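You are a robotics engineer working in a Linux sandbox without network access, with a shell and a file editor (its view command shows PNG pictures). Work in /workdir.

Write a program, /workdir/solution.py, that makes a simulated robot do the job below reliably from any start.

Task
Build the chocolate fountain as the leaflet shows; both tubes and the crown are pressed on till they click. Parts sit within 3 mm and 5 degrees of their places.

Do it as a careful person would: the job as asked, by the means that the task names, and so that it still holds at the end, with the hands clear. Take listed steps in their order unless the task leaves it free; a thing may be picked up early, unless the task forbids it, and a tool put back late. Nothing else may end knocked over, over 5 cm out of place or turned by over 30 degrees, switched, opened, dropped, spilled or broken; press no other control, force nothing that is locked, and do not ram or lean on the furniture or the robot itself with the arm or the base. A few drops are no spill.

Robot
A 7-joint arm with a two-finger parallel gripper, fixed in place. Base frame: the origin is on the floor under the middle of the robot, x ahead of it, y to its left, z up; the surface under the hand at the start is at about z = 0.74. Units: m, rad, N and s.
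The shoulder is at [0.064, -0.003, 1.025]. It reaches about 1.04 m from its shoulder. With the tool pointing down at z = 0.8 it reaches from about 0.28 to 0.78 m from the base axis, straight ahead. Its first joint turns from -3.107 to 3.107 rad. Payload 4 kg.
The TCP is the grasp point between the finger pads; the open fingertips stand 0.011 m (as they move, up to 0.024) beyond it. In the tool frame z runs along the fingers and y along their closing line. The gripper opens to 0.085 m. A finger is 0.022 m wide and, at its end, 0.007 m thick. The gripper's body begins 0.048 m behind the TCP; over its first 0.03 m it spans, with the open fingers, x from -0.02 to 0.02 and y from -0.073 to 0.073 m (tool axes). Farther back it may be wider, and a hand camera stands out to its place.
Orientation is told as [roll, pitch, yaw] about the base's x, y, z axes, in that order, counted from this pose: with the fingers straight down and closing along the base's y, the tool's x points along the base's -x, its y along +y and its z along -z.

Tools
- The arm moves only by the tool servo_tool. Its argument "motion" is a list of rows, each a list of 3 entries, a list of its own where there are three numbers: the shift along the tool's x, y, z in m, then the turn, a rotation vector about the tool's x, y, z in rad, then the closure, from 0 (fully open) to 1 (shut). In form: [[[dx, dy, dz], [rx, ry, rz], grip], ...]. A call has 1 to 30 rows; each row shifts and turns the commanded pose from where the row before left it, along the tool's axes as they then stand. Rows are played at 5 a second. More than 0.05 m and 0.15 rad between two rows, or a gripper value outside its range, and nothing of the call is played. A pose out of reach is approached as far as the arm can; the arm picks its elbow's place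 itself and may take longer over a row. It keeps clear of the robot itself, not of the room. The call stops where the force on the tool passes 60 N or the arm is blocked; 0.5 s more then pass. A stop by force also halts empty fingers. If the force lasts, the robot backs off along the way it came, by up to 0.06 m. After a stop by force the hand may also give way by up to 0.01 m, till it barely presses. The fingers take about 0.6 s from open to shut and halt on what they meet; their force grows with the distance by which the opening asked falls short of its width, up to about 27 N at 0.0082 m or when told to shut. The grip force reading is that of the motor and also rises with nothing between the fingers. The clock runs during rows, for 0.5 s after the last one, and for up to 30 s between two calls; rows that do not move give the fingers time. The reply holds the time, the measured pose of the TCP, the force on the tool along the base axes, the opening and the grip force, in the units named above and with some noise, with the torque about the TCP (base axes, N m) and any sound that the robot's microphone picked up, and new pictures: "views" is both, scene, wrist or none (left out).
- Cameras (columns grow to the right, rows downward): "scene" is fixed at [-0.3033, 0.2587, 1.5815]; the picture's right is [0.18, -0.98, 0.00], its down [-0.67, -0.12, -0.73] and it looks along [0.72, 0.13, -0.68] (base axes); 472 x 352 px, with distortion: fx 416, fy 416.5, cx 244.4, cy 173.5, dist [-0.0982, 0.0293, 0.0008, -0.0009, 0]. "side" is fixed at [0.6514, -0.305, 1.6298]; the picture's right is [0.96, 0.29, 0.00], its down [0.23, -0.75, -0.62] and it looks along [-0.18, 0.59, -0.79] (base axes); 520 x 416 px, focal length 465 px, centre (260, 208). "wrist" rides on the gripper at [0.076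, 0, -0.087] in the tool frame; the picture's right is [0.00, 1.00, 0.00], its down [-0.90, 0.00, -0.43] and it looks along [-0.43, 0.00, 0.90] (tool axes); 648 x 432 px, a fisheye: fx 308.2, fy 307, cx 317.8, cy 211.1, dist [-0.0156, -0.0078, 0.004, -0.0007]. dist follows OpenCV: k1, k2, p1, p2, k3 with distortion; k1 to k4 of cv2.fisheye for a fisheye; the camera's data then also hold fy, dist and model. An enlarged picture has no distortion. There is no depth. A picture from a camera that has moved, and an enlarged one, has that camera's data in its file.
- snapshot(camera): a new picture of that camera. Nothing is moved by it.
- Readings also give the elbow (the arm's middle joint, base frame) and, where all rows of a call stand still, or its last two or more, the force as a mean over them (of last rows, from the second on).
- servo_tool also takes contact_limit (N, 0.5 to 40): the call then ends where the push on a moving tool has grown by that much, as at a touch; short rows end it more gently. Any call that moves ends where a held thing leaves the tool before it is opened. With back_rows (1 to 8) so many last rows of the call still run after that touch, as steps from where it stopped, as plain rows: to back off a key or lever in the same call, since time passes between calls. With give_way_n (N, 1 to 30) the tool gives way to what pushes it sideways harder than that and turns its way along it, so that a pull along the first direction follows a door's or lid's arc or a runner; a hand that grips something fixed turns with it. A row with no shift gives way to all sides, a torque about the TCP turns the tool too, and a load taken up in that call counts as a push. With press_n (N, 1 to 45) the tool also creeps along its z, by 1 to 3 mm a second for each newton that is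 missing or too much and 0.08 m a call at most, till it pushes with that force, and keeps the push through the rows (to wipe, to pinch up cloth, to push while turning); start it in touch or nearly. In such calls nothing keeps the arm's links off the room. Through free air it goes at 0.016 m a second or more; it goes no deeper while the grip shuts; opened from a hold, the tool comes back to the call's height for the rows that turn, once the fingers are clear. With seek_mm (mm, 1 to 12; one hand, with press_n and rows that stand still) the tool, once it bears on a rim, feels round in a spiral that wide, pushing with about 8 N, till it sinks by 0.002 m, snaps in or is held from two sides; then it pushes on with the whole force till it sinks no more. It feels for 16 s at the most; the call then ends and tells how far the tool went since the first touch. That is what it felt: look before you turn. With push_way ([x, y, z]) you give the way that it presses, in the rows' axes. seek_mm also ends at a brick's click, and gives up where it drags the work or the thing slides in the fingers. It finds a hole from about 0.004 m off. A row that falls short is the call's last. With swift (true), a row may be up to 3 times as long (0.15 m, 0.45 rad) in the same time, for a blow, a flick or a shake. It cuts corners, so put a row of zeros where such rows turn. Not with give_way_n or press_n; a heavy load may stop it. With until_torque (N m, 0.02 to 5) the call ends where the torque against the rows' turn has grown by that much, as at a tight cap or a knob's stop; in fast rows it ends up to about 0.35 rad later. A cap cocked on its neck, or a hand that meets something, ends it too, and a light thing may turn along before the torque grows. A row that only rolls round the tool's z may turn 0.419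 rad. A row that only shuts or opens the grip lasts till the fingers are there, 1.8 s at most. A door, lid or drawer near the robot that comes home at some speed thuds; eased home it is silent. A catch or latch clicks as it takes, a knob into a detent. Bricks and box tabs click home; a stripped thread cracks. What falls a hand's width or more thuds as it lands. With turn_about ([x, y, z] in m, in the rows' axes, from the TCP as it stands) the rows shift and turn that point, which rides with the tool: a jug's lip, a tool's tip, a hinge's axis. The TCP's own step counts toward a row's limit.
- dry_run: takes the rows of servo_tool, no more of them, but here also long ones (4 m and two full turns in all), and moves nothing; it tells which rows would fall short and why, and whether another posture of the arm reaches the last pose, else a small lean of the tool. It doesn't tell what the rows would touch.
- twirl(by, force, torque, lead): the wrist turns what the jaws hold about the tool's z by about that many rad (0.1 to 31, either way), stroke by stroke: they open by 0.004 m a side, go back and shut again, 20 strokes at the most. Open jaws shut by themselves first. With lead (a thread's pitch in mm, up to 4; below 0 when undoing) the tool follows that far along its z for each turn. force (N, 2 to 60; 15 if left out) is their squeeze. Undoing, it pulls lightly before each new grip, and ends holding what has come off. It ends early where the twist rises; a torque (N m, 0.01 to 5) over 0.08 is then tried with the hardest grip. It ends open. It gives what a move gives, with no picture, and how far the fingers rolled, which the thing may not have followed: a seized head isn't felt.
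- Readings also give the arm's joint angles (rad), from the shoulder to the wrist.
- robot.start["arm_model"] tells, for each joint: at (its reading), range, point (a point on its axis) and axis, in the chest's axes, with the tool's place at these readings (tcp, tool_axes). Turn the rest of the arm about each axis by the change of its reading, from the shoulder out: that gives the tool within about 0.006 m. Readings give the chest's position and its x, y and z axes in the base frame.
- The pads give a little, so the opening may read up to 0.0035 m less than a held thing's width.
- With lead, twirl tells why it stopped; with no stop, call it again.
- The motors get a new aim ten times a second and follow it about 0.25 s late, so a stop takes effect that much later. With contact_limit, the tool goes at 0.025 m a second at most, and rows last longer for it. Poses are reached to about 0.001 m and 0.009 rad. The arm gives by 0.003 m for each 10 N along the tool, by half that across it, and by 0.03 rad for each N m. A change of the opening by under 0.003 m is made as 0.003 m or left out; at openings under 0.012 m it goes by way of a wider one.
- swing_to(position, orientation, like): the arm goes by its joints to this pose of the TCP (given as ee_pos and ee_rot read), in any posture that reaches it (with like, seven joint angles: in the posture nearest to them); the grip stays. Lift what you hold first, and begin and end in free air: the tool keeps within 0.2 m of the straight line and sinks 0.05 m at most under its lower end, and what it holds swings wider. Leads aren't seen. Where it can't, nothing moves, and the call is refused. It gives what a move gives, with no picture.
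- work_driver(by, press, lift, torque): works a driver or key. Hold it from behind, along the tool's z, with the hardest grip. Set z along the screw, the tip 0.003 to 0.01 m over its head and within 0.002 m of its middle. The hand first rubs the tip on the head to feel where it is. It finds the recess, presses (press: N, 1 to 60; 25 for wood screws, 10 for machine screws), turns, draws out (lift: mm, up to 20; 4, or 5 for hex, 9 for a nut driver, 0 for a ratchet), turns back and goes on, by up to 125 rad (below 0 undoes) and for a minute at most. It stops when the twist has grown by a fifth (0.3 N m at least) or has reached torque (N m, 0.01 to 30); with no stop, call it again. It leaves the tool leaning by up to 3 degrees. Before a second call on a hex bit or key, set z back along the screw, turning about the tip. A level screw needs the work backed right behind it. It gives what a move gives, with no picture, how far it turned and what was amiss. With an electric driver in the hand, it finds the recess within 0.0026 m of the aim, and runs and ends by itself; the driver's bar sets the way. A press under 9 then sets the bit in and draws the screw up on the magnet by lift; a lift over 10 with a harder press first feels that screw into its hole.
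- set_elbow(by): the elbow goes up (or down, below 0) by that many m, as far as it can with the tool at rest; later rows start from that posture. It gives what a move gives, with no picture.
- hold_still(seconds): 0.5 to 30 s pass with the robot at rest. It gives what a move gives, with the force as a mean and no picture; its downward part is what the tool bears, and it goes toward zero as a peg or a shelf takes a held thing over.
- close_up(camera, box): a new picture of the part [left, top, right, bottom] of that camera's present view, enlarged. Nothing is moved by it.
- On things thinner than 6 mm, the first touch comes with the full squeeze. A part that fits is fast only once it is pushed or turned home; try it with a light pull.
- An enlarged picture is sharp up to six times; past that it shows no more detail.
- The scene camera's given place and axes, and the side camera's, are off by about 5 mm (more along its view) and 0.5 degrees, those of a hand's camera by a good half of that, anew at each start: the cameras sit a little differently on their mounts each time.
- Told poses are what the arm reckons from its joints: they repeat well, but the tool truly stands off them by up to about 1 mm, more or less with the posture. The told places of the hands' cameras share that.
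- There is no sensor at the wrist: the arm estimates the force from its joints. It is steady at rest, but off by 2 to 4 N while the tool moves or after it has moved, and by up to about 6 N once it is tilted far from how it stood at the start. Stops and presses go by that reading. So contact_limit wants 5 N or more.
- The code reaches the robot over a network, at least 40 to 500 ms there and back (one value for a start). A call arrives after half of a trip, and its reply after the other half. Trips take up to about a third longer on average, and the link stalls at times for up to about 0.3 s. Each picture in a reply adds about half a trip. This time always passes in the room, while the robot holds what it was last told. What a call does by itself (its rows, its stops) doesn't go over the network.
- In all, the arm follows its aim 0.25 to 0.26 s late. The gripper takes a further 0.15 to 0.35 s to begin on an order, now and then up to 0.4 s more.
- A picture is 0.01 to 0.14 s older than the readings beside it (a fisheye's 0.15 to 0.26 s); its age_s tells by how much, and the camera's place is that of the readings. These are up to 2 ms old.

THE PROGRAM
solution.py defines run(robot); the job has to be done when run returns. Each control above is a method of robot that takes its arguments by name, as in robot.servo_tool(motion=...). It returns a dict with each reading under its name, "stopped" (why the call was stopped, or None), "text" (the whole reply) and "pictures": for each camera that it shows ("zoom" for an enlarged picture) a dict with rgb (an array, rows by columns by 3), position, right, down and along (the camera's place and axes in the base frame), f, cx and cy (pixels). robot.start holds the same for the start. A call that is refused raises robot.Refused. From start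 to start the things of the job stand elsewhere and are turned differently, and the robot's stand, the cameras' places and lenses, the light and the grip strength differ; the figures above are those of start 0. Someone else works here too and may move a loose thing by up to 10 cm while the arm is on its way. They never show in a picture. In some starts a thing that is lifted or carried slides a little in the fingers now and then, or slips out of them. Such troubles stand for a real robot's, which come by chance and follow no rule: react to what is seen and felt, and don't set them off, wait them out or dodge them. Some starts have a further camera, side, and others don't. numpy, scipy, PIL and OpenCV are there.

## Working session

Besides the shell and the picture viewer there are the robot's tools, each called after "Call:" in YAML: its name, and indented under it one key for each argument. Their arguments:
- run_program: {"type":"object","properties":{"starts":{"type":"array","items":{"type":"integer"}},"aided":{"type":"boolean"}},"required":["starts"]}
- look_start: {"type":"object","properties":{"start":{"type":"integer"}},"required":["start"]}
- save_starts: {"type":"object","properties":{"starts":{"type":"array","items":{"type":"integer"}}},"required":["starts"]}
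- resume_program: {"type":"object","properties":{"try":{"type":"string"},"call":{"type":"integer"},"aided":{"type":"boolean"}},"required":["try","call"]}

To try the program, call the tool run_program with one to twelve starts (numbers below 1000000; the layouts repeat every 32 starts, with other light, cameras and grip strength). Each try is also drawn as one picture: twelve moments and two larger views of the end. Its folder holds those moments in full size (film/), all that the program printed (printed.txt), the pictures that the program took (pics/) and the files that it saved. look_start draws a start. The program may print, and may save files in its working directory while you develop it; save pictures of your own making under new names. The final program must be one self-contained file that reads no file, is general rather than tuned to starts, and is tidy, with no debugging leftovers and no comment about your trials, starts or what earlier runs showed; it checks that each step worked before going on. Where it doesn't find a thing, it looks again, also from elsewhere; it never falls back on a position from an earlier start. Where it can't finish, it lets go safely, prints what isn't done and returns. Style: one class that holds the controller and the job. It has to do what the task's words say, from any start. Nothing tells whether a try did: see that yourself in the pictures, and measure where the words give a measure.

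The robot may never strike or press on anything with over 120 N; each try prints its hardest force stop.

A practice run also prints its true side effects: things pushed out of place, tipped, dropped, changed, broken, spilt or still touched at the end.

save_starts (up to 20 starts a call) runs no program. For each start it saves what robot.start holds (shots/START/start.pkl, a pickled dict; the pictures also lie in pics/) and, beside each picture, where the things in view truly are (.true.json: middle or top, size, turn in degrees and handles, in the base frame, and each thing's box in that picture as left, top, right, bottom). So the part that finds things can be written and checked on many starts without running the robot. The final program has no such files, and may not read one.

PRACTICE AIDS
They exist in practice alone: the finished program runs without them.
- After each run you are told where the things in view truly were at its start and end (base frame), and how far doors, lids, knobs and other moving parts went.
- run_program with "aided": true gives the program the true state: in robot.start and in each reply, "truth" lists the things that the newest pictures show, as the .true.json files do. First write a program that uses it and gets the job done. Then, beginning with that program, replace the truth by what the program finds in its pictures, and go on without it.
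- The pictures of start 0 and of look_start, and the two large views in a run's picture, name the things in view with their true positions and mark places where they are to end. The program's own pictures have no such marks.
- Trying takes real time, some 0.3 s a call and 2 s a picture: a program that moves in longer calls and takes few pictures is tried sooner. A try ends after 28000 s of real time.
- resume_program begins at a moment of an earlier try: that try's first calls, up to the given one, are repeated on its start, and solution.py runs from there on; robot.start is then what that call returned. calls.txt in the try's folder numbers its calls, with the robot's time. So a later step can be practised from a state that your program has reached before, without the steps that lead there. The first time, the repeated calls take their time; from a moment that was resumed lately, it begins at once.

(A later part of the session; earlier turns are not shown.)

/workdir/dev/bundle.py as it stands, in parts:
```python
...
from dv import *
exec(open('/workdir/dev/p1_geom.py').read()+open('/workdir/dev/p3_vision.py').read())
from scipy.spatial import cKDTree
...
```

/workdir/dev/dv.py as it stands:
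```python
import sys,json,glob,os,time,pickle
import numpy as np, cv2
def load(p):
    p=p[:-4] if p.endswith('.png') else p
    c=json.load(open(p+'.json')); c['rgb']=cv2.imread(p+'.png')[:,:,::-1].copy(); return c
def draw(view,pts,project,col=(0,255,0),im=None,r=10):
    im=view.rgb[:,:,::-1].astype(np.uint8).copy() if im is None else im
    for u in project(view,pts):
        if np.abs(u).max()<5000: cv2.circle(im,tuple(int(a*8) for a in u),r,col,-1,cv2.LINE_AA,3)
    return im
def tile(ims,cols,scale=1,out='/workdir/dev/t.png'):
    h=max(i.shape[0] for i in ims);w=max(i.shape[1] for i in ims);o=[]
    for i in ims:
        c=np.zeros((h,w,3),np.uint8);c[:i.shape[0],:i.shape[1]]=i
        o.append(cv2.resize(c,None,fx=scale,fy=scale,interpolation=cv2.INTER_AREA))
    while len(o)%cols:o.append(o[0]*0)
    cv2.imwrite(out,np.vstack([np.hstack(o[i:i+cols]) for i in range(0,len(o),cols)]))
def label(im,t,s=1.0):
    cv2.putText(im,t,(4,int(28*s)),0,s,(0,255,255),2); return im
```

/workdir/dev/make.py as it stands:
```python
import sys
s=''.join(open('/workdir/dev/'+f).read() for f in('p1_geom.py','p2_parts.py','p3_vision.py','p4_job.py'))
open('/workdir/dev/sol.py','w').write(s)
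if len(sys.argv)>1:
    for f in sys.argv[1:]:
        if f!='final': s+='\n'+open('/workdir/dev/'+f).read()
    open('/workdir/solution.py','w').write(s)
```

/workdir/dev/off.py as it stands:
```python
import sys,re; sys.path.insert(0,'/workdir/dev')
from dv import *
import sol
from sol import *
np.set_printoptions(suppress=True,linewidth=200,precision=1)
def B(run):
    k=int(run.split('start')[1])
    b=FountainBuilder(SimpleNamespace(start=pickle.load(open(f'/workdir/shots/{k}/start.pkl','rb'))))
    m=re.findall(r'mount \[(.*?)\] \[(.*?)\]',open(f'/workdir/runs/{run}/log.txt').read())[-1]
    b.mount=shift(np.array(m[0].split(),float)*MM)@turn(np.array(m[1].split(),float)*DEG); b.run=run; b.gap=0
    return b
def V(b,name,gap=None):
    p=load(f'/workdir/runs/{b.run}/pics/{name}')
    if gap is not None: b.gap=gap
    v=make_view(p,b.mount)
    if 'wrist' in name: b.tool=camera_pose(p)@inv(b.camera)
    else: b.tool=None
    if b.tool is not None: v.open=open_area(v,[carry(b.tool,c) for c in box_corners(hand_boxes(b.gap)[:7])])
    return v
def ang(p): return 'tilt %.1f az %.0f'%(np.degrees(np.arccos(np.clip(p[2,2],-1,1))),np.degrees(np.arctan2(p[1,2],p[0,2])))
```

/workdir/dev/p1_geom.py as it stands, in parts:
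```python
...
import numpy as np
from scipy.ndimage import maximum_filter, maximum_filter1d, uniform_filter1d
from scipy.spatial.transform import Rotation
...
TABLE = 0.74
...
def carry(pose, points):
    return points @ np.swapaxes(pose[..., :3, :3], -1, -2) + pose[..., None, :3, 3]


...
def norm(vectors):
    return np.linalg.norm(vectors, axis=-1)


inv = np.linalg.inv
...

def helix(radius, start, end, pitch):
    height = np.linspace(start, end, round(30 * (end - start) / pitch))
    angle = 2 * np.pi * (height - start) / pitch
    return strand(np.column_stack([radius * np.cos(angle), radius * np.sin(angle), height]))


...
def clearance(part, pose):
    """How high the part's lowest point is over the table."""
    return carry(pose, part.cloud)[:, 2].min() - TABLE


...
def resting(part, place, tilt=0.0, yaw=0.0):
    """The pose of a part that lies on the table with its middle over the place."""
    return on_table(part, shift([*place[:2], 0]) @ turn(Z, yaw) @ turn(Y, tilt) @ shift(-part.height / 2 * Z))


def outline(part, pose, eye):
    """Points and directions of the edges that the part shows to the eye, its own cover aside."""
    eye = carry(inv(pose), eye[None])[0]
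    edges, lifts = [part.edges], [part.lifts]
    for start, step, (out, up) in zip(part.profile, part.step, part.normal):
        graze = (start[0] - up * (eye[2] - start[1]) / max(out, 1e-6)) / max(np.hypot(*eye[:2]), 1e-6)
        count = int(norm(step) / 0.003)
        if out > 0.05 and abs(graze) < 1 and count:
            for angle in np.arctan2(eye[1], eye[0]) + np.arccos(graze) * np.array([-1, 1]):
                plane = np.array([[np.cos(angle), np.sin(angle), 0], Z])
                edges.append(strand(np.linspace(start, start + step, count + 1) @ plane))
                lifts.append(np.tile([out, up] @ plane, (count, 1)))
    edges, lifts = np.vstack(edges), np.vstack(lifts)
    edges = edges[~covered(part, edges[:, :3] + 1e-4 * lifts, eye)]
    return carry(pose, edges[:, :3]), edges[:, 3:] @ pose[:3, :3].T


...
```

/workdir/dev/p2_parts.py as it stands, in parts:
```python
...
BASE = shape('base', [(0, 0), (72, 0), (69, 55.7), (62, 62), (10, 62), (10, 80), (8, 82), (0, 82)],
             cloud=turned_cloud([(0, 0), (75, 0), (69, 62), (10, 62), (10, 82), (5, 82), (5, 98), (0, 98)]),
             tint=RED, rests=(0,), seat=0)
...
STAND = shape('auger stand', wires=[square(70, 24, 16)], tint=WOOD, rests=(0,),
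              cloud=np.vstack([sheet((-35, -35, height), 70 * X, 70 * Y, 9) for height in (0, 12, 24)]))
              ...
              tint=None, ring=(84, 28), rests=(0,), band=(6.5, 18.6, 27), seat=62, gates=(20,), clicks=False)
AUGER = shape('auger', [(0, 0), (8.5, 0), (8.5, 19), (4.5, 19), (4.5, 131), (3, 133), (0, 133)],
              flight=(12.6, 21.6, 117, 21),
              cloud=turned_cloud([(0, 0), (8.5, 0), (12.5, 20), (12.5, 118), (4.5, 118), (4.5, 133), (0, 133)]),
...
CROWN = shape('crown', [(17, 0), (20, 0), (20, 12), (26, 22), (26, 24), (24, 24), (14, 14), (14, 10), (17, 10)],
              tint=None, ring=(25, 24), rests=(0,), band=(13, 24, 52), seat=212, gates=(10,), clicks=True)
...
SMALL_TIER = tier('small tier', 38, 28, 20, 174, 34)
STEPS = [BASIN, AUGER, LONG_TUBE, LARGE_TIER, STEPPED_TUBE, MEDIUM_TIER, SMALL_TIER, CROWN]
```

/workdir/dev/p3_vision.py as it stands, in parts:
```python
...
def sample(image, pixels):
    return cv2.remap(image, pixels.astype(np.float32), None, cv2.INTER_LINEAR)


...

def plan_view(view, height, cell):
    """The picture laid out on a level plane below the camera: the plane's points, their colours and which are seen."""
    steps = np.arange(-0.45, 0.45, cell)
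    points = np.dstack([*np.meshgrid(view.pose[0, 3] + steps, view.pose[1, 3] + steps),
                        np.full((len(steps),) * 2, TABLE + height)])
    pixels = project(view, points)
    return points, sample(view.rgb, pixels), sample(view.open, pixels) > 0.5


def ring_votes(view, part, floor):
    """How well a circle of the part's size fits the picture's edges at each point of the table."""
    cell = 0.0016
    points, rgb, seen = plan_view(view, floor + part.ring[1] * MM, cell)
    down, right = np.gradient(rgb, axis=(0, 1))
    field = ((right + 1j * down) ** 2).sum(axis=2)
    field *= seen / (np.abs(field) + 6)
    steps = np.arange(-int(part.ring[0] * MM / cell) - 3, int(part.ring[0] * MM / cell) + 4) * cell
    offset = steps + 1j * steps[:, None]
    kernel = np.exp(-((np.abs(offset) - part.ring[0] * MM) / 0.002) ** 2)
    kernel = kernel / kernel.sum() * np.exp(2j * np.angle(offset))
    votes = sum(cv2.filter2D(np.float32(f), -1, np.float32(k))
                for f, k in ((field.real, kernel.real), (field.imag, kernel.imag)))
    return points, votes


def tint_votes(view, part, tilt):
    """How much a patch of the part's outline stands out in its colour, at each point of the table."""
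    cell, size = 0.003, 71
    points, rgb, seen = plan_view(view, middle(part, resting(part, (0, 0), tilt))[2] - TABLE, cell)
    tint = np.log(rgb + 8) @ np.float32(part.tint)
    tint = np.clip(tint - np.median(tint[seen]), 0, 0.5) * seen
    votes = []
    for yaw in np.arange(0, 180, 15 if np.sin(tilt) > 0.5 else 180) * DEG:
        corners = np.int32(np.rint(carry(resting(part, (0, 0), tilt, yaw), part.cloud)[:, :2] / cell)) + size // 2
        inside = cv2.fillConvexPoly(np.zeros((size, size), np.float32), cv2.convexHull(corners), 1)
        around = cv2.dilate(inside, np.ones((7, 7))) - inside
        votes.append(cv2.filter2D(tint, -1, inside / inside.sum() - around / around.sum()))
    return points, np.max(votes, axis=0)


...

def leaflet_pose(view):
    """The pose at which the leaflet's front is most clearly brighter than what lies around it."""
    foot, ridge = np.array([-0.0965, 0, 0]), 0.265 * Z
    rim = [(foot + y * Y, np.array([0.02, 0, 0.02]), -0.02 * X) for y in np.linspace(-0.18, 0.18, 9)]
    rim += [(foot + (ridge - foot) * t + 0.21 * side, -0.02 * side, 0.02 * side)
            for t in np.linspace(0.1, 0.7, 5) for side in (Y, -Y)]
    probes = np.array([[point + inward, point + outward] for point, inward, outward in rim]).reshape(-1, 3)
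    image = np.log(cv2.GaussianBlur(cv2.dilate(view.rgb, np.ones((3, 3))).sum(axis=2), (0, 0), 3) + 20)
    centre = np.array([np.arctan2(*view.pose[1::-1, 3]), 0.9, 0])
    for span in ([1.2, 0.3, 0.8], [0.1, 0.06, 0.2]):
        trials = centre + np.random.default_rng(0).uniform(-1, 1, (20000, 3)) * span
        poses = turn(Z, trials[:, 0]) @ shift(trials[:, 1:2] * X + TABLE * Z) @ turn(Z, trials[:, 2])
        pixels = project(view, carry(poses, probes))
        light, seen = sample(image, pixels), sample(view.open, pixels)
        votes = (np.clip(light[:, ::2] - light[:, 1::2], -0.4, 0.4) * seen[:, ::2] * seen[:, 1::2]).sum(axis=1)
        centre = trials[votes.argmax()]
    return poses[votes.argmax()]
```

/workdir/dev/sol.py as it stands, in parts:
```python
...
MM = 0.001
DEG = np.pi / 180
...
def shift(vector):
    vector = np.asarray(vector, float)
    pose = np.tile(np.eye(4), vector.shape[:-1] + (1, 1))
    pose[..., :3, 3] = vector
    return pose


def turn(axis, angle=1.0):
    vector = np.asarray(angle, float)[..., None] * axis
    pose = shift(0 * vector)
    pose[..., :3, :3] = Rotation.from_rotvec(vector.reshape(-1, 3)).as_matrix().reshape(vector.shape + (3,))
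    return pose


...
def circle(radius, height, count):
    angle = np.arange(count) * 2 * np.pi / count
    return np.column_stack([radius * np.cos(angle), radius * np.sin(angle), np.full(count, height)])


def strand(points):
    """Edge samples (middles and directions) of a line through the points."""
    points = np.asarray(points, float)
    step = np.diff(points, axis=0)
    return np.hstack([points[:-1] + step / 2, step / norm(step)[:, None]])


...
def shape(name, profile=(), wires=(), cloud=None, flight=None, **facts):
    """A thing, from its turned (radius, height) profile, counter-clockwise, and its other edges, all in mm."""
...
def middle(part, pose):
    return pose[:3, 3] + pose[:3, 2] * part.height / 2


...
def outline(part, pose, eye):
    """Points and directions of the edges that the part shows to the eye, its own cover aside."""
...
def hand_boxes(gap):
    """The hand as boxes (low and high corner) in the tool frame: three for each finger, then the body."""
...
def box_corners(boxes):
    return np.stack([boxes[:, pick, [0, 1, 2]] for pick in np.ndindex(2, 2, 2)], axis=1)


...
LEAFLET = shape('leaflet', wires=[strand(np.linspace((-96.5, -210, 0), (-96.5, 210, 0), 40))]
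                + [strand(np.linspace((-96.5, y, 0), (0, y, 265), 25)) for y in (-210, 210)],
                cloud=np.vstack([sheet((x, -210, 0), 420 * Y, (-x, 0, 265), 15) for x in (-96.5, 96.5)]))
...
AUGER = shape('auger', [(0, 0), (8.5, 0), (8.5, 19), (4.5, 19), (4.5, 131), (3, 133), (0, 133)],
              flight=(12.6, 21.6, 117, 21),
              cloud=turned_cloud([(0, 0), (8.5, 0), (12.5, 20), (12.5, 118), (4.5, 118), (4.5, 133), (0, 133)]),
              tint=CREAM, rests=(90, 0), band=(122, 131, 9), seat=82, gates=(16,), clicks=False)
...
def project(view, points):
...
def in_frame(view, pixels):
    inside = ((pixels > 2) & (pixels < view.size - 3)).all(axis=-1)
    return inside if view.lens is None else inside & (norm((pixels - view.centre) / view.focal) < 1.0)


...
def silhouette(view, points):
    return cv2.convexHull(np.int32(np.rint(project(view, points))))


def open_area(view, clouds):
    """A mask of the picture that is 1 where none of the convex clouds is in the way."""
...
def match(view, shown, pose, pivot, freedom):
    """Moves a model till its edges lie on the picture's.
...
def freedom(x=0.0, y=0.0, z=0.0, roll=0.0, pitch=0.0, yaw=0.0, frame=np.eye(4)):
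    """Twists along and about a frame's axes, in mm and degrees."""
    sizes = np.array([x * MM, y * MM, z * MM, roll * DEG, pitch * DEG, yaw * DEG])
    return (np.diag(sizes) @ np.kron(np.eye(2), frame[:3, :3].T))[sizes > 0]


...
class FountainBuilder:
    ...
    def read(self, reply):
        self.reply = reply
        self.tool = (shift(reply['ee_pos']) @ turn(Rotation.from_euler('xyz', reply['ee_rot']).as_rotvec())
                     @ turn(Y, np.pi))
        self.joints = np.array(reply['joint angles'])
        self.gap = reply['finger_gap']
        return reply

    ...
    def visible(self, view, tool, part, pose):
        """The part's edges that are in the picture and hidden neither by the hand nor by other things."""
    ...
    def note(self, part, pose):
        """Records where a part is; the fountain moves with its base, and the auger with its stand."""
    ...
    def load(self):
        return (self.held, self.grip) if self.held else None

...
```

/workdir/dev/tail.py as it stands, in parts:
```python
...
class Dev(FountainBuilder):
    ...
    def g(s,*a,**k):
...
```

View /workdir/dev/t.png

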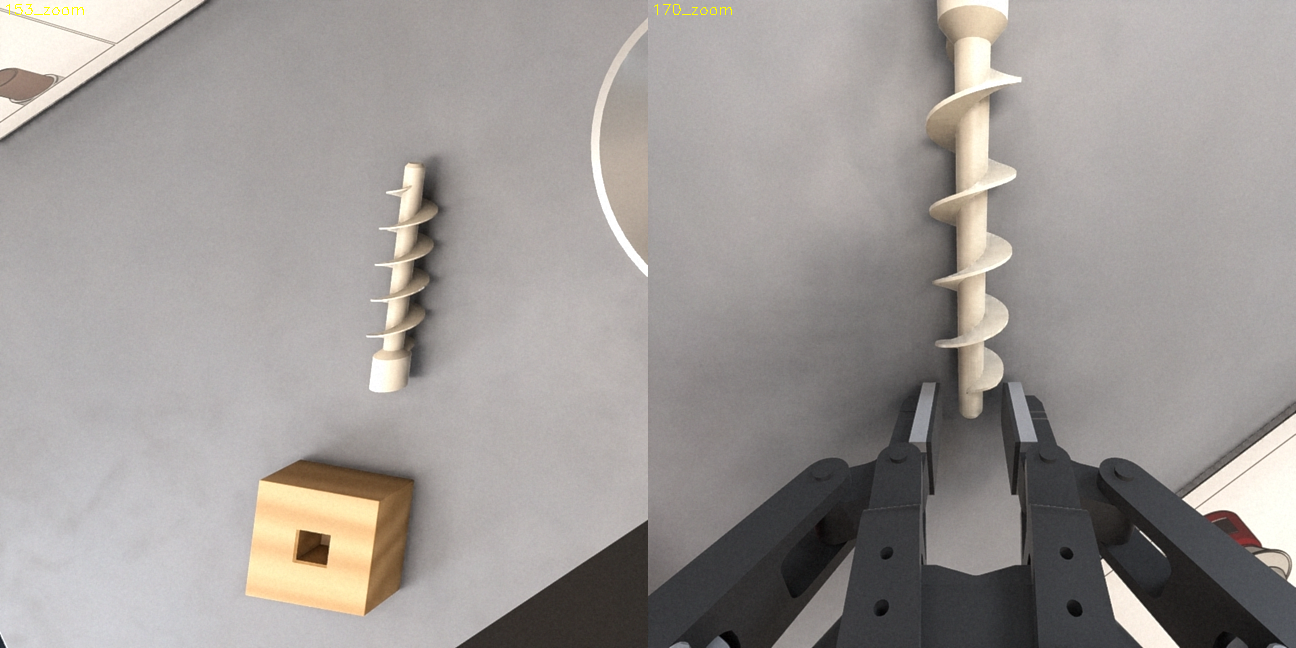

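```bash
cd /workdir && cat > dev/ag.py <<'EOF'
from off import *
def mk(h1,h2,z0,z1,L,R,pitch=21):
    def helix(radius,start,end,pitch):
        h=np.linspace(start,end,round(30*(end-start)/pitch)); a=2*np.pi*(h-start)/pitch
        r=np.interp(h,[start,start+L,end-L,end],[4.5,radius,radius,4.5])
        return strand(np.column_stack([r*np.cos(a),r*np.sin(a),h]))
    sol.helix=helix
    return shape('auger',[(0,0),(8.5,0),(8.5,h1),(4.5,h2),(4.5,131),(3,133),(0,133)],flight=(R,z0,z1,pitch),cloud=AUGER.cloud/MM,rests=(90,0))
def P(c,az,spin,tilt=90): return shift(np.array(c)*MM)@turn(Z,az*DEG)@turn(Y,tilt*DEG)@turn(Z,spin*DEG)@shift(-0.0665*Z)
data=[]
b=B('026_start8')
for n in('153','164','166','170'): data.append([V(b,n+'_zoom'),[P([199.5,547,752.6],15.5,s) for s in range(0,360,45)]])
b=B('027_start30')
import os
zs=sorted(f[:-4] for f in os.listdir('/workdir/runs/027_start30/pics') if f.endswith('zoom.png') and 166<int(f[:3])<184); print(zs)
for n in zs[:2]: data.append([V(b,n),[P([145,546,752.6],83,s) for s in range(0,360,45)]])
def fit(part,v,pose):
    def shown(p):
        a,d=outline(part,p,v.pose[:3,3]); k=in_frame(v,project(v,a)); return a[k],d[k]
    return match(v,shown,pose,middle(part,pose),np.vstack([freedom(2,2,2,2,2,2),freedom(yaw=10,frame=pose)]))
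x=dict(h1=18,h2=22,z0=21.6,z1=121,L=10,R=12.6,pitch=21)
part=mk(**x)
for d in data:
    f=max((fit(part,d[0],p) for p in d[1]),key=lambda f:f.score); d[1]=f.pose; print(round(f.score,2),middle(part,f.pose)*1e3,ang(f.pose))
def sc(x):
    part=mk(**x); return np.mean([fit(part,v,p).score for v,p in data])
best=sc(x)
for it in range(2):
  for k,vals in dict(h1=[16,17,18,19,20],h2=[20.5,21,22,23,24],z1=[118,120,121,122,123,124,126],L=[4,6,7,8,9,10.5,12,15],R=[12.3,12.5,12.7,13],z0=[20.5,21,21.5,22,22.5],pitch=[20.8,21,21.2]).items():
    s=[sc({**x,k:v}) for v in vals]; x[k]=vals[int(np.argmax(s))]; print(k,vals,['%.3f'%a for a in s])
part=mk(**x); print(x)
tile([draw(v,outline(part,fit(part,v,p).pose,v.pose[:3,3])[0],project) for v,p in data[1:5:1]],2,1.0)
EOF
cd dev && time python ag.py
```

```text
['172_zoom', '174_zoom']
0.46 [198.3 546.5 752.7] tilt 90.7 az 16
0.59 [199.6 547.6 751.8] tilt 90.6 az 15
0.6 [199.4 547.4 752.1] tilt 90.7 az 16
0.58 [200.2 547.  753.6] tilt 92.4 az 16
0.55 [143.8 548.1 754.5] tilt 89.3 az 83
0.59 [143.7 546.  751.7] tilt 90.0 az 83
h1 [16, 17, 18, 19, 20] ['0.550', '0.554', '0.572', '0.562', '0.539']
h2 [20.5, 21, 22, 23, 24] ['0.548', '0.549', '0.572', '0.563', '0.556']
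z1 [118, 120, 121, 122, 123, 124, 126] ['0.566', '0.570', '0.572', '0.570', '0.575', '0.569', '0.554']
L [4, 6, 7, 8, 9, 10.5, 12, 15] ['0.567', '0.565', '0.569', '0.578', '0.578', '0.573', '0.565', '0.550']
R [12.3, 12.5, 12.7, 13] ['0.555', '0.569', '0.578', '0.538']
z0 [20.5, 21, 21.5, 22, 22.5] ['0.552', '0.565', '0.579', '0.572', '0.567']
pitch [20.8, 21, 21.2] ['0.526', '0.579', '0.573']
h1 [16, 17, 18, 19, 20] ['0.556', '0.557', '0.579', '0.567', '0.548']
h2 [20.5, 21, 22, 23, 24] ['0.556', '0.556', '0.579', '0.571', '0.560']
z1 [118, 120, 121, 122, 123, 124, 126] ['0.570', '0.575', '0.572', '0.575', '0.579', '0.566', '0.553']
L [4, 6, 7, 8, 9, 10.5, 12, 15] ['0.565', '0.565', '0.566', '0.574', '0.579', '0.571', '0.564', '0.552']
R [12.3, 12.5, 12.7, 13] ['0.553', '0.572', '0.579', '0.534']
z0 [20.5, 21, 21.5, 22, 22.5] ['0.552', '0.565', '0.579', '0.572', '0.567']
pitch [20.8, 21, 21.2] ['0.526', '0.579', '0.573']
{'h1': 18, 'h2': 22, 'z0': 21.5, 'z1': 123, 'L': 9, 'R': 12.7, 'pitch': 21}
real	0m10.756s
user	0m20.923s
sys	0m0.080s
```

```bash
cd /workdir && cp dev/p1_geom.py dev/p1_v3.py && cp dev/p2_parts.py dev/p2_v3.py && cp dev/p3_vision.py dev/p3_v3.py && python - <<'EOF'
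def edit(p,pairs):
    p='/workdir/dev/'+p; s=open(p).read()
    for a,b in pairs:
        assert s.count(a)==1,(s.count(a),a)
        s=s.replace(a,b)
    open(p,'w').write(s)
edit('p1_geom.py',[('''def helix(radius, start, end, pitch):
    height = np.linspace(start, end, round(30 * (end - start) / pitch))
    angle = 2 * np.pi * (height - start) / pitch
''','''def helix(radius, start, end, pitch, shaft=4.5, taper=9):
    height = np.linspace(start, end, round(30 * (end - start) / pitch))
    angle = 2 * np.pi * (height - start) / pitch
    radius = np.interp(height, [start, start + taper, end - taper, end], [shaft, radius, radius, shaft])
'''),
("from scipy.ndimage","from numpy.lib.stride_tricks import sliding_window_view\nfrom scipy.ndimage"),
('''def outline(part, pose, eye):''','''def nearest_rest(part, pose):
    """The pose most like this one in which the part stays on the bare table."""
    tilt = min(np.array(part.rests) * DEG, key=lambda rest: abs(rest - np.arccos(np.clip(pose[2, 2], -1, 1))))
    return resting(part, middle(part, pose), tilt, np.arctan2(pose[1, 2], pose[0, 2]))


def is_resting(part, pose):
    return norm((nearest_rest(part, pose) - pose)[:3, 2]) < 2 * DEG and abs(clearance(part, pose)) < 0.006


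def shortest_move(part, before, after):
    """The motion that takes a round part from one pose to the other without spinning it."""
    axis = np.cross(before[:3, 2], after[:3, 2])
    return shift(middle(part, after)) @ turn(axis) @ shift(-middle(part, before))


def outline(part, pose, eye):''')])
edit('p2_parts.py',[("(8.5, 19), (4.5, 19), (4.5, 131)","(8.5, 18), (4.5, 22), (4.5, 131)"),("flight=(12.6, 21.6, 117, 21)","flight=(12.7, 21.5, 122.5, 21)")])
edit('p3_vision.py',[('''def plan_view(view, height, cell):
    """The picture laid out on a level plane below the camera: the plane's points, their colours and which are seen."""
    steps = np.arange(-0.45, 0.45, cell)
    points = np.dstack([*np.meshgrid(view.pose[0, 3] + steps, view.pose[1, 3] + steps),
                        np.full((len(steps),) * 2, TABLE + height)])
    pixels = project(view, points)
    return points, sample(view.rgb, pixels), sample(view.open, pixels) > 0.5
''','''def plan_view(view, centre, cell, reach=0.45):
    """The picture laid out on a level square round the centre: the square's points, their colours and which are seen."""
    steps = np.arange(-int(reach / cell), int(reach / cell) + 1) * cell
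    points = centre + steps[:, None] * X + steps[:, None, None] * Y
    pixels = project(view, points)
    return points, sample(view.rgb, pixels), sample(view.open, pixels) > 0.5


def under(view, height):
    return np.r_[view.pose[:2, 3], height]


def edge_field(rgb, seen):
    """The edges as complex numbers of size up to 1, at twice the angle of their normals."""
    down, right = np.gradient(rgb, axis=(0, 1))
    field = ((right + 1j * down) ** 2).sum(axis=2)
    return field * seen / (np.abs(field) + 6)
'''),
('''    points, rgb, seen = plan_view(view, floor + part.ring[1] * MM, cell)
    down, right = np.gradient(rgb, axis=(0, 1))
    field = ((right + 1j * down) ** 2).sum(axis=2)
    field *= seen / (np.abs(field) + 6)
''','''    points, rgb, seen = plan_view(view, under(view, TABLE + floor + part.ring[1] * MM), cell)
    field = edge_field(rgb, seen)
'''),
("plan_view(view, middle(part, resting(part, (0, 0), tilt))[2] - TABLE, cell)","plan_view(view, under(view, middle(part, resting(part, (0, 0), tilt))[2]), cell)"),
('''def leaflet_pose(view):''','''def attitudes(view, part, spot):
    """The part at the spot in every attitude: each pose, with the points and directions of its outline."""
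    eye, size = view.pose[:3, 3], np.hypot(part.radius, part.height / 2)
    sight = eye - spot
    frame = shift(spot) @ turn(Z, np.arctan2(sight[1], sight[0])) @ turn(Y, np.arccos(sight[2] / norm(sight)))
    for lean in np.linspace(0, np.pi, int(np.pi * size / 0.008)):
        pose = frame @ turn(Y, lean) @ shift(-part.height / 2 * Z)
        points, directions = outline(part, pose, eye)
        pick = np.linspace(0, len(points) - 1, 90).astype(int)
        spins = np.linspace(0, 2 * np.pi, 1 + int(2 * np.pi * size * np.sin(lean) / 0.005), endpoint=False)
        for move in frame @ turn(Z, spins) @ inv(frame):
            yield move @ pose, carry(move, points[pick]), directions[pick] @ move[:3, :3].T


def rummage(view, part, spot, reach):
    """Poses in any attitude, level with the spot and within reach of it, that the picture hints at, with their votes."""
    cell, bins, eye = 0.0016, 12, view.pose[:3, 3]
    points, rgb, seen = plan_view(view, spot, cell, reach + 0.14)
    field, half = edge_field(rgb, seen), int(reach / cell)
    answers = [cv2.dilate(np.float32((field * np.exp(-2j * np.pi * index / bins)).real.clip(0) ** 3), np.ones((2, 2)))
               for index in range(bins)]
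    answers = np.array([cv2.GaussianBlur(answer, (0, 0), 0.8) - cv2.blur(answer, (11, 11)) for answer in answers])
    windows = sliding_window_view(answers, (2 * half + 1,) * 2, axis=(1, 2))[..., ::2, ::2]
    poses, votes, winner = [], np.zeros((half + 1,) * 2), np.zeros((half + 1,) * 2, int)
    for pose, edges, directions in attitudes(view, part, spot):
        ends = np.array([edges, edges + 1e-4 * directions]) - eye
        here, ahead = (eye + ends * (spot[2] - eye[2]) / ends[..., 2:] - points[0, 0]) @ [1, 1j, 0] / cell
        index = np.rint(np.angle(1j * (ahead - here)) * bins / np.pi).astype(int) % bins
        row, column = np.clip(np.rint([here.imag, here.real]).astype(int) - half, 0, windows.shape[1] - 1)
        vote = windows[index, row, column].mean(axis=0)
        winner[vote > votes] = len(poses)
        votes = np.maximum(votes, vote)
        poses.append(pose)
    peaks = np.argwhere((votes == maximum_filter(votes, 15)) & (votes > 0))
    return [(votes[row, column], shift((2 * np.array([column, row, 0]) - [half, half, 0]) * cell) @ poses[winner[row, column]])
            for row, column in peaks]


def leaflet_pose(view):''')])
EOF
python dev/make.py
cat > dev/rm.py <<'EOF'
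from off import *
# run, part, true middle, known things {part:(xy)}, built count
def world(run,n_built,base,stand,loose={}):
    b=B(run); b.auger_is_loose=True
    b.built=STEPS[:n_built]; b.note(BASE,shift([*base,TABLE])); b.note(STAND,resting(STAND,stand[:2],0,stand[2]*DEG)); 
    for p,xy in loose.items() if isinstance(loose,dict) else loose: b.note(p,resting(p,xy))
    return b
CASES=[('026_start10',AUGER,[.197,.758,.776],1,[.383,.504],[.159,.764,-40],144),
('026_start12',AUGER,[.274,.629,.759],1,[.433,.398],[.196,.698,-27],122),
('026_start0',AUGER,[.133,.605,.814],1,[.452,.368],[.133,.604,-13],133),
('026_start8',AUGER,[.2,.547,.753],1,[.38,.355],[.036,.528,-76],137),
('026_start14',AUGER,[.219,.491,.806],1,[.4,.316],[.095,.537,-71],130),
('027_start30',AUGER,[.145,.546,.753],1,[.432,.314],[.086,.514,-71],150),
('027_start6',CROWN,[.142,.591,.763],7,[.417,.404],[.167,.648,-25],660),
('027_start19',SMALL_TIER,[.554,.454,.956],6,[.557,.452],[.229,.641,-51],560)]
def pics(run,after): return sorted(f[:-4] for f in os.listdir(f'/workdir/runs/{run}/pics') if f.endswith('wrist.png') and int(f[:3])>after)
if __name__=='__main__':
  for run,part,true,n,base,stand,after in CASES:
    b=world(run,n,base,stand); true=np.array(true); k=0
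    for name in pics(run,after)[:8]:
        v=V(b,name); px=project(v,true)
        if norm(true[:2]-v.pose[:2,3])>0.25 or v.open[int(px[1]),int(px[0])]<.5: continue
        k+=1
        if k>2: break
        t0=time.time()
        spot=np.r_[true[:2]+[0.07,-0.08],TABLE+0.02] if true[2]<0.79 else np.r_[true[:2]+[0.07,-0.08],TABLE+0.07] if true[2]<.9 else np.r_[base,TABLE+0.21]
        c=sorted(rummage(v,part,spot,0.2 if true[2]<.9 else 0.06),key=lambda e:-e[0])
        d=lambda p: norm(project(v,middle(part,p))-px)
        print(run,name[:3],'%.1fs'%(time.time()-t0),' | '.join('%.2f d%.0f'%(s,d(p))+(' '+ang(p) if d(p)<15 else '') for s,p in c[:4]))
EOF
cd dev && python rm.py
```

```text
026_start10 149 1.0s 0.25 d24 | 0.23 d136 | 0.21 d206 | 0.19 d112
026_start12 127 1.0s 0.27 d63 | 0.22 d185 | 0.21 d160 | 0.21 d37
026_start12 132 1.0s 0.30 d51 | 0.25 d178 | 0.25 d35 | 0.22 d141
026_start0 138 1.0s 0.29 d2 tilt 159.7 az -63 | 0.21 d155 | 0.17 d186 | 0.16 d190
026_start0 151 1.0s 0.31 d16 | 0.31 d138 | 0.20 d152 | 0.20 d25
026_start8 142 0.9s 0.22 d189 | 0.21 d200 | 0.20 d2 tilt 90.4 az 14 | 0.20 d41
026_start8 147 0.9s 0.34 d32 | 0.22 d2 tilt 106.5 az 18 | 0.18 d163 | 0.17 d183
026_start14 141 0.8s 0.29 d79 | 0.28 d8 tilt 172.7 az -15 | 0.20 d164 | 0.20 d171
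026_start14 146 0.9s 0.29 d2 tilt 18.7 az 132 | 0.24 d99 | 0.23 d198 | 0.21 d193
027_start30 156 1.0s 0.29 d42 | 0.22 d6 tilt 171.9 az 72 | 0.20 d137 | 0.19 d39
027_start30 166 1.1s 0.28 d51 | 0.24 d162 | 0.20 d43 | 0.18 d182
027_start6 682 0.2s 0.22 d1 tilt 140.7 az 31 | 0.22 d52 | 0.21 d36 | 0.21 d193
027_start6 694 0.2s 0.22 d1 tilt 151.4 az 65 | 0.18 d193 | 0.18 d22 | 0.17 d103
027_start19 568 0.1s 0.24 d2 tilt 52.1 az 137 | 0.14 d48 | 0.14 d44
027_start19 571 0.1s 0.25 d3 tilt 43.1 az 136 | 0.16 d53 | 0.15 d51
```

```bash
cd /workdir/dev && cat > rm2.py <<'EOF'
from rm import *
ims=[]
for (run,part,true,n,base,stand,after),name in zip([CASES[i] for i in (0,1,3,5,6,7)],['149','127','142','156','682','568']):
    b=world(run,n,base,stand); v=V(b,name+'_wrist'); pts,rgb,seen=plan_view(v,np.array(true),0.0016,0.13)
    f=edge_field(rgb,seen); hsv=np.dstack([(np.angle(f)+np.pi)/2/np.pi*179,np.full(f.shape,255),np.abs(f)*255]).astype(np.uint8)
    ims+=[cv2.resize(a,None,fx=2,fy=2,interpolation=cv2.INTER_NEAREST) for a in (rgb[:,:,::-1].astype(np.uint8),cv2.cvtColor(hsv,cv2.COLOR_HSV2BGR))]
tile(ims,4)
EOF
python rm2.py
```

```text
(no output)
```

View /workdir/dev/t.png

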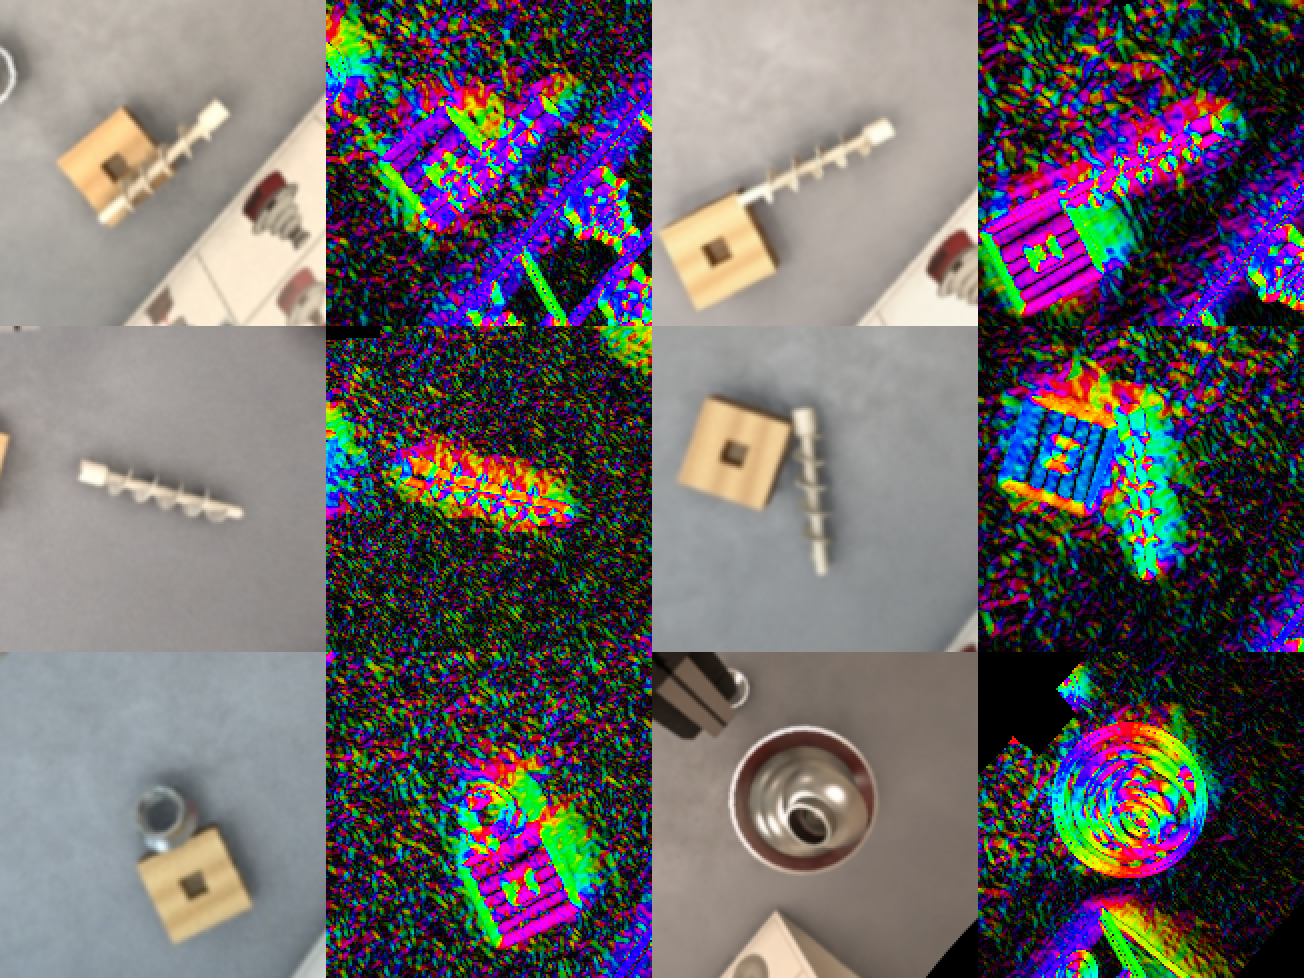

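```bash
cd /workdir/dev && cat > rm3.py <<'EOF'
from rm import *
import pl1
def world2(run,n,base,stand,part):
    b=B(run); w=pl1.world(int(run.split('start')[1])); b.places=w.places; b.auger_is_loose=True
    b.built=STEPS[:n]; b.note(BASE,shift([*base,TABLE])); b.places.pop(part.name,None); return b
def wipe(b,v,mode):
    for name,pose in b.places.items():
        th=b.things[name]
        if th is LEAFLET or mode=='hull': cv2.fillConvexPoly(v.open,silhouette(v,carry(pose,th.cloud)),0)
        else:
            p,d=b.visible(v,b.tool,th,pose)
            if len(p): cv2.polylines(v.open,np.int32(np.rint(project(v,p[:,None]+[[-0.004],[0.004]]*d[:,None]))),False,0,2)
if __name__=='__main__':
  data=[]
  for run,part,true,n,base,stand,after in CASES:
    b=world2(run,n,base,stand,part); true=np.array(true); k=0
    for name in pics(run,after)[:8]:
        v=V(b,name); px=project(v,true)
        if norm(true[:2]-v.pose[:2,3])>0.3 or v.open[int(px[1]),int(px[0])]<.5: continue
        k+=1
        if k>2: break
        wipe(b,v,'line')
        spot=np.r_[true[:2]+[0.07,-0.08],TABLE+0.02] if true[2]<0.79 else np.r_[true[:2]+[0.07,-0.08],TABLE+0.07] if true[2]<.9 else np.r_[base,TABLE+0.21]
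        data.append((run,name,v,part,spot,0.2 if true[2]<.9 else 0.06,px))
  for K in (40,120,400):
    def edge_field(rgb,seen):
        down,right=np.gradient(rgb,axis=(0,1)); field=((right+1j*down)**2).sum(axis=2); return field*seen/(np.abs(field)+K)
    sol.edge_field=edge_field; o=[]
    for run,name,v,part,spot,reach,px in data:
        c=sorted(rummage(v,part,spot,reach),key=lambda e:-e[0]); d=[norm(project(v,middle(part,p))-px) for s,p in c]
        r=next((i for i,x in enumerate(d) if x<12),-1); f=next(i for i,x in enumerate(d) if x>=12)
        o.append('%s:%d %.2f/%.2f t%.0f'%(run[-2:].strip('t'),r,c[r][0],c[f][0],np.degrees(np.arccos(c[r][1][2,2]))))
    print(K,' | '.join(o))
EOF
python rm3.py
```

```text
40 10:-1 0.00/0.26 t105 | 12:7 0.16/0.28 t90 | 12:-1 0.01/0.31 t77 | 0:0 0.25/0.12 t160 | 0:-1 0.00/0.30 t69 | 8:0 0.23/0.23 t90 | 8:1 0.19/0.30 t106 | 14:1 0.27/0.29 t169 | 14:0 0.28/0.23 t19 | 30:2 0.18/0.30 t172 | 30:6 0.15/0.29 t75 | 6:1 0.19/0.23 t159 | 6:1 0.20/0.20 t141 | 19:0 0.17/0.15 t52 | 19:0 0.17/0.16 t47
120 10:-1 0.00/0.23 t176 | 12:6 0.15/0.26 t68 | 12:8 0.12/0.28 t61 | 0:0 0.18/0.07 t162 | 0:-1 0.00/0.27 t69 | 8:0 0.21/0.21 t90 | 8:2 0.14/0.25 t106 | 14:1 0.21/0.27 t169 | 14:0 0.26/0.21 t163 | 30:2 0.13/0.27 t92 | 30:3 0.13/0.26 t105 | 6:2 0.16/0.21 t149 | 6:1 0.16/0.18 t159 | 19:0 0.16/0.14 t52 | 19:0 0.16/0.14 t47
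400 10:-1 0.00/0.16 t68 | 12:6 0.11/0.20 t68 | 12:5 0.09/0.22 t61 | 0:0 0.09/0.04 t162 | 0:-1 0.00/0.21 t13 | 8:1 0.15/0.15 t90 | 8:2 0.08/0.16 t114 | 14:1 0.14/0.22 t169 | 14:0 0.20/0.17 t163 | 30:2 0.08/0.20 t85 | 30:3 0.10/0.18 t105 | 6:2 0.10/0.15 t168 | 6:1 0.09/0.13 t159 | 19:0 0.14/0.12 t52 | 19:1 0.13/0.13 t47
```

```bash
cd /workdir/dev && cat > zl.py <<'EOF'
from rm import *
def zooms(run,after,true,part,b):
    out=[]; last=None
    for f in sorted(os.listdir(f'/workdir/runs/{run}/pics')):
        if not f.endswith('.png') or int(f[:3])<=after: continue
        if 'wrist' in f: last=f[:-4]
        if 'zoom' in f and last:
            c=json.load(open(f'/workdir/runs/{run}/pics/{f[:-4]}.json')); w=json.load(open(f'/workdir/runs/{run}/pics/{last}.json'))
            if norm(np.array(c['position'])-w['position'])>0.002: continue
            V(b,last); tool=b.tool; v=V(b,f[:-4]); v.tool=tool
            px=project(v,true+circle(max(part.radius,part.height/2)*0.8,0,8))
            if in_frame(v,px).all():
                v.open=open_area(v,[carry(tool,c) for c in box_corners(hand_boxes(0)[:7])]); out.append((f[:-4],v))
    return out
if __name__=='__main__':
    ims=[]
    for run,part,true,n,base,stand,after in CASES:
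        z=zooms(run,after,np.array(true),part,B(run)); print(run,[n[:3] for n,v in z]); ims+=[label(v.rgb[:,:,::-1].astype(np.uint8).copy(),run[-7:]+n[:3],1.5) for n,v in z[:2]]
    tile(ims,6,0.33)
EOF
python zl.py
```

```text
026_start10 ['155', '169', '208', '213', '227', '255', '263', '271', '300', '309', '316', '321', '332', '336', '351', '364', '379', '391', '396', '430', '435', '448', '473', '491']
026_start12 ['149', '253', '265', '356']
026_start0 ['143', '155', '197', '206', '211', '219', '238', '256', '268']
026_start8 ['143', '148', '152', '153']
026_start14 ['142']
027_start30 ['160', '161', '185', '232', '240', '250', '264']
027_start6 ['666', '683', '709', '728', '729', '740', '766', '770']
027_start19 []
```

View /workdir/dev/t.png

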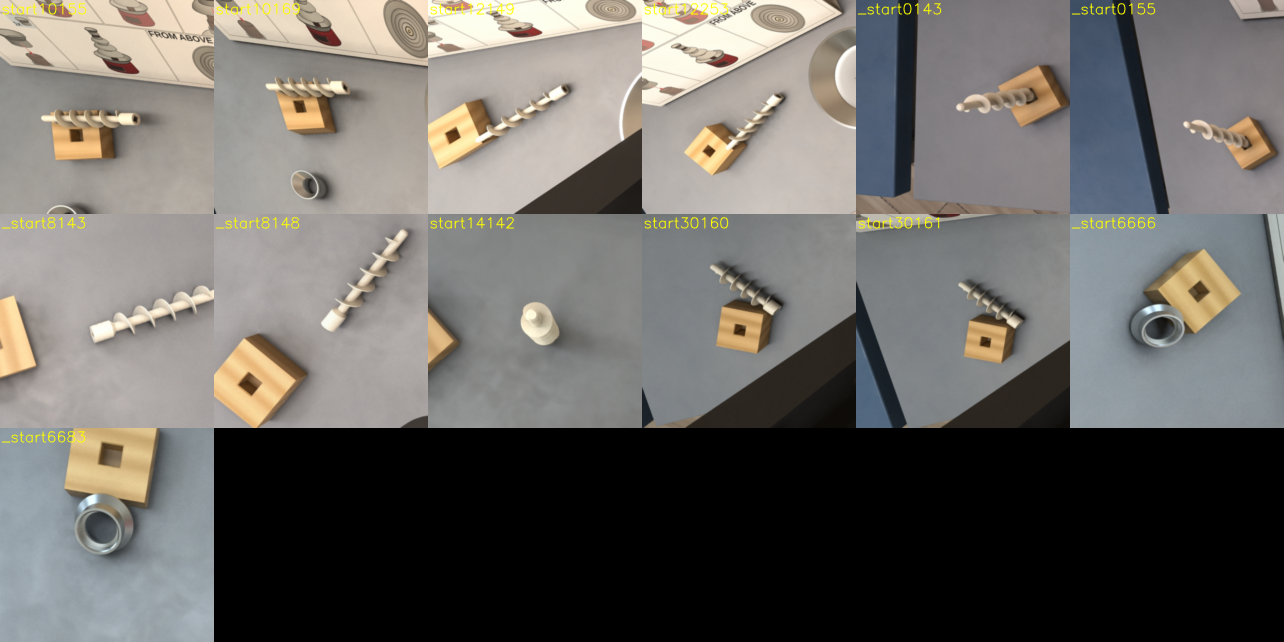

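```bash
cd /workdir && python - <<'EOF'
p='/workdir/dev/p3_vision.py'; s=open(p).read()
a=s.index('def rummage('); b=s.index('def leaflet_pose(')
s=s[:a]+'''def rummage(view, part, spot, reach):
    """For each attitude of the part, the votes and the pose that suit the picture best, level with the spot."""
    cell, bins, eye = 0.001, 12, view.pose[:3, 3]
    points, rgb, seen = plan_view(view, spot, cell, reach + 0.11)
    field, half = edge_field(rgb, seen, KK), int(reach / cell)
    answers = [cv2.dilate(np.float32((field * np.exp(-2j * np.pi * index / bins)).real.clip(0) ** PW), np.ones((DL, DL)))
               for index in range(bins)]
    answers = np.array([cv2.blur(answer, (3, 3)) - BG * cv2.blur(answer, (15, 15)) for answer in answers])
    windows = sliding_window_view(answers, (2 * half + 1,) * 2, axis=(1, 2))[..., ::2, ::2]
    for pose, edges, directions in attitudes(view, part, spot):
        rays = np.array([edges, edges + 1e-4 * directions]) - eye
        here, ahead = (eye + rays * (spot[2] - eye[2]) / rays[..., 2:] - points[0, 0]) @ [1, 1j, 0] / cell
        index = np.rint(np.angle(1j * (ahead - here)) * bins / np.pi).astype(int) % bins
        row, column = np.clip(np.rint([here.imag, here.real]).astype(int) - half, 0, windows.shape[1] - 1)
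        votes = windows[index, row, column].mean(axis=0)
        row, column = np.unravel_index(votes.argmax(), votes.shape)
        yield votes.max(), shift(np.array([2 * column - half, 2 * row - half, 0]) * cell) @ pose


'''+s[b:]
s=s.replace("def edge_field(rgb, seen):","KK,PW,DL,BG=60,2,3,1.0\ndef edge_field(rgb, seen, faint=6):").replace("np.abs(field) + 6)","np.abs(field) + faint)")
open(p,'w').write(s)
EOF
python dev/make.py; cd dev; cat > rm4.py <<'EOF'
from zl import *
from rm3 import world2,wipe
TR={'026_start10':(89,135),'026_start12':(81,-175),'026_start0':(0,0),'026_start8':(90,15),'026_start14':(0,0),'027_start30':(90,83),'027_start6':(151,36)}
def dataset(k=3):
  data=[]
  for run,part,true,n,base,stand,after in CASES[:7]:
    b=world2(run,n,base,stand,part); true=np.array(true)
    for name,v in zooms(run,after,true,part,b)[:k]:
        b.tool=v.tool; wipe(b,v,'line'); data.append((run,name,b,v,part,true))
  return data
if __name__=='__main__':
  data=dataset()
  for cfg in [(60,2,3,1.0),(20,2,3,1.0),(200,1,3,1.0),(60,2,3,0.5),(60,2,1,1.0),(60,1,4,1.0)]:
    sol.KK,sol.PW,sol.DL,sol.BG=cfg; o=[];t0=time.time()
    for run,name,b,v,part,true in data:
        spot=true+[0.03,-0.035,0]; spot+=(v.pose[:3,3]-spot)/(v.pose[2,3]-spot[2])*0.008
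        c=sorted(rummage(v,part,spot,0.07),key=lambda e:-e[0]); t,a=np.array(TR[run])*DEG; ax=np.array([np.sin(t)*np.cos(a),np.sin(t)*np.sin(a),np.cos(t)])
        good=[norm(project(v,middle(part,p))-project(v,true))/v.focal[0]*.45<0.014 and p[:3,2]@ax>0.9 for s,p in c[:300]]
        r=good.index(True) if any(good) else -1
        o.append('%s:%d'%(run[-2:].strip('t'),r))
    print(cfg,' '.join(o),'%.1fs'%((time.time()-t0)/len(data)))
EOF
python rm4.py
```

```text
(60, 2, 3, 1.0) 10:2 10:3 10:5 12:174 12:15 12:33 0:0 0:0 0:1 8:0 8:0 8:0 14:0 30:5 30:4 30:5 6:3 6:1 6:3 0.3s
(20, 2, 3, 1.0) 10:3 10:2 10:31 12:151 12:24 12:52 0:0 0:0 0:1 8:0 8:0 8:0 14:0 30:5 30:3 30:5 6:2 6:1 6:3 0.3s
(200, 1, 3, 1.0) 10:4 10:3 10:6 12:191 12:9 12:37 0:0 0:0 0:1 8:0 8:0 8:0 14:0 30:8 30:8 30:5 6:3 6:1 6:4 0.3s
(60, 2, 3, 0.5) 10:1 10:3 10:6 12:49 12:14 12:88 0:0 0:0 0:0 8:0 8:0 8:0 14:0 30:8 30:7 30:3 6:2 6:1 6:0 0.3s
(60, 2, 1, 1.0) 10:2 10:4 10:18 12:146 12:18 12:91 0:1 0:0 0:0 8:0 8:0 8:1 14:0 30:9 30:11 30:2 6:2 6:3 6:2 0.3s
(60, 1, 4, 1.0) 10:3 10:2 10:18 12:35 12:29 12:59 0:0 0:0 0:2 8:0 8:0 8:0 14:0 30:8 30:7 30:5 6:4 6:4 6:8 0.3s
```

```bash
cd /workdir && sed -i 's/KK,PW,DL,BG=60,2,3,1.0/KK,PW,DL,BG=60,2,3,0.7/' dev/p3_vision.py && python dev/make.py; cd dev; sed -i 's/(81,-175)/(81,155)/' rm4.py; cat > rm5.py <<'EOF'
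from rm4 import *
def free(b,v,part,pose,depth):
    sight=middle(part,pose)-v.pose[:3,3]
    play=np.vstack([freedom(2,2,2,4,4,frame=pose),np.r_[sight/norm(sight)*depth*MM,0,0,0]])
    if part is AUGER: play=np.vstack([play,np.r_[pose[:3,2]*0.021/(2*np.pi),pose[:3,2]]*40*DEG])
    return b.fit(v,part,pose,play)
for run,name,b,v,part,true in dataset(4):
    b.tool=v.tool;t0=time.time()
    spot=true+[0.03,-0.035,0]; spot+=(v.pose[:3,3]-spot)/(v.pose[2,3]-spot[2])*0.008
    c=sorted(rummage(v,part,spot,0.07),key=lambda e:-e[0]); t,a=np.array(TR[run])*DEG; ax=np.array([np.sin(t)*np.cos(a),np.sin(t)*np.sin(a),np.cos(t)])
    fits=[free(b,v,part,p,10) for s,p in c[:16]]
    fits=sorted(fits,key=lambda f:-f.score)
    if part is AUGER:
        more=[free(b,v,part,f.pose@shift(k*0.021/4*Z)@turn(Z,k*np.pi/2),3) for f in fits[:3] for k in (-2,-1,0,1,2)]
    else: more=[free(b,v,part,f.pose,3) for f in fits[:3]]
    fits=sorted(fits+more,key=lambda f:-f.score)
    f=fits[0]; bad=next((g for g in fits if g.pose[:3,2]@ax<0.9 or norm(middle(part,g.pose)-true)>0.03),None)
    print(run[-7:],name[:3],'%.2f n%d'%(f.score,f.count),(middle(part,f.pose)-true)*1e3,'axis %.0f'%np.degrees(np.arccos(f.pose[:3,2]@ax)),'false %.2f'%(bad.score if bad else 0),'%.1fs'%(time.time()-t0))
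EOF
python rm5.py
```

```text
start10 155 0.57 n227 [ 0.9 -3.6  3.1] axis 2 false 0.40 1.0s
start10 169 0.38 n242 [ 3.1 -4.7 -0.2] axis 2 false 0.38 1.0s
start10 208 0.50 n255 [ 0.6 -3.7  5.9] axis 3 false 0.45 1.1s
start10 213 0.60 n216 [-0.6 -2.2  0.4] axis 2 false 0.43 0.9s
start12 149 0.54 n259 [2.3 0.4 1.3] axis 0 false 0.43 0.9s
start12 253 0.47 n260 [ 7.8 -6.5  6.9] axis 2 false 0.37 1.0s
start12 265 0.49 n119 [ 62.  -30.5  -0.6] axis 62 false 0.49 0.8s
start12 356 0.48 n261 [ 5.4 -2.   4.3] axis 2 false 0.43 1.0s
_start0 143 0.48 n197 [-1.2  2.6 12.9] axis 180 false 0.48 1.0s
_start0 155 0.66 n223 [-0.4  2.9  0.4] axis 0 false 0.36 0.9s
_start0 197 0.60 n242 [-4.   6.4 -1.4] axis 0 false 0.48 0.9s
_start0 206 0.44 n140 [-1.2  1.5 11. ] axis 180 false 0.44 0.9s
_start8 143 0.66 n231 [-1.7  0.7  5. ] axis 2 false 0.44 1.0s
_start8 148 0.53 n259 [-2.5  0.4 -4. ] axis 2 false 0.40 1.0s
_start8 152 0.43 n256 [ 7.6 -8.7 12.1] axis 0 false 0.33 1.0s
_start8 153 0.45 n254 [ 3.1 -3.8  5.1] axis 3 false 0.33 1.0s
start14 142 0.53 n129 [-0.7  0.2 -2.9] axis 0 false 0.44 1.0s
start30 160 0.45 n259 [ 4.3 -1.5  5.7] axis 1 false 0.43 1.1s
start30 161 0.45 n260 [ 2.1 -2.3  3.4] axis 1 false 0.41 1.0s
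start30 185 0.47 n258 [5.  0.7 1. ] axis 6 false 0.39 1.2s
start30 232 0.46 n262 [ 4.   2.7 -1.9] axis 5 false 0.43 1.1s
_start6 666 0.60 n234 [ 1.1 -1.9 -0.8] axis 13 false 0.43 0.4s
_start6 683 0.61 n233 [ 0.6 -1.   0.3] axis 14 false 0.37 0.4s
_start6 709 0.69 n247 [ 0.6 -1.4 -0.7] axis 14 false 0.46 0.4s
_start6 728 0.70 n250 [ 0.7 -1.3 -0.7] axis 13 false 0.42 0.4s
```

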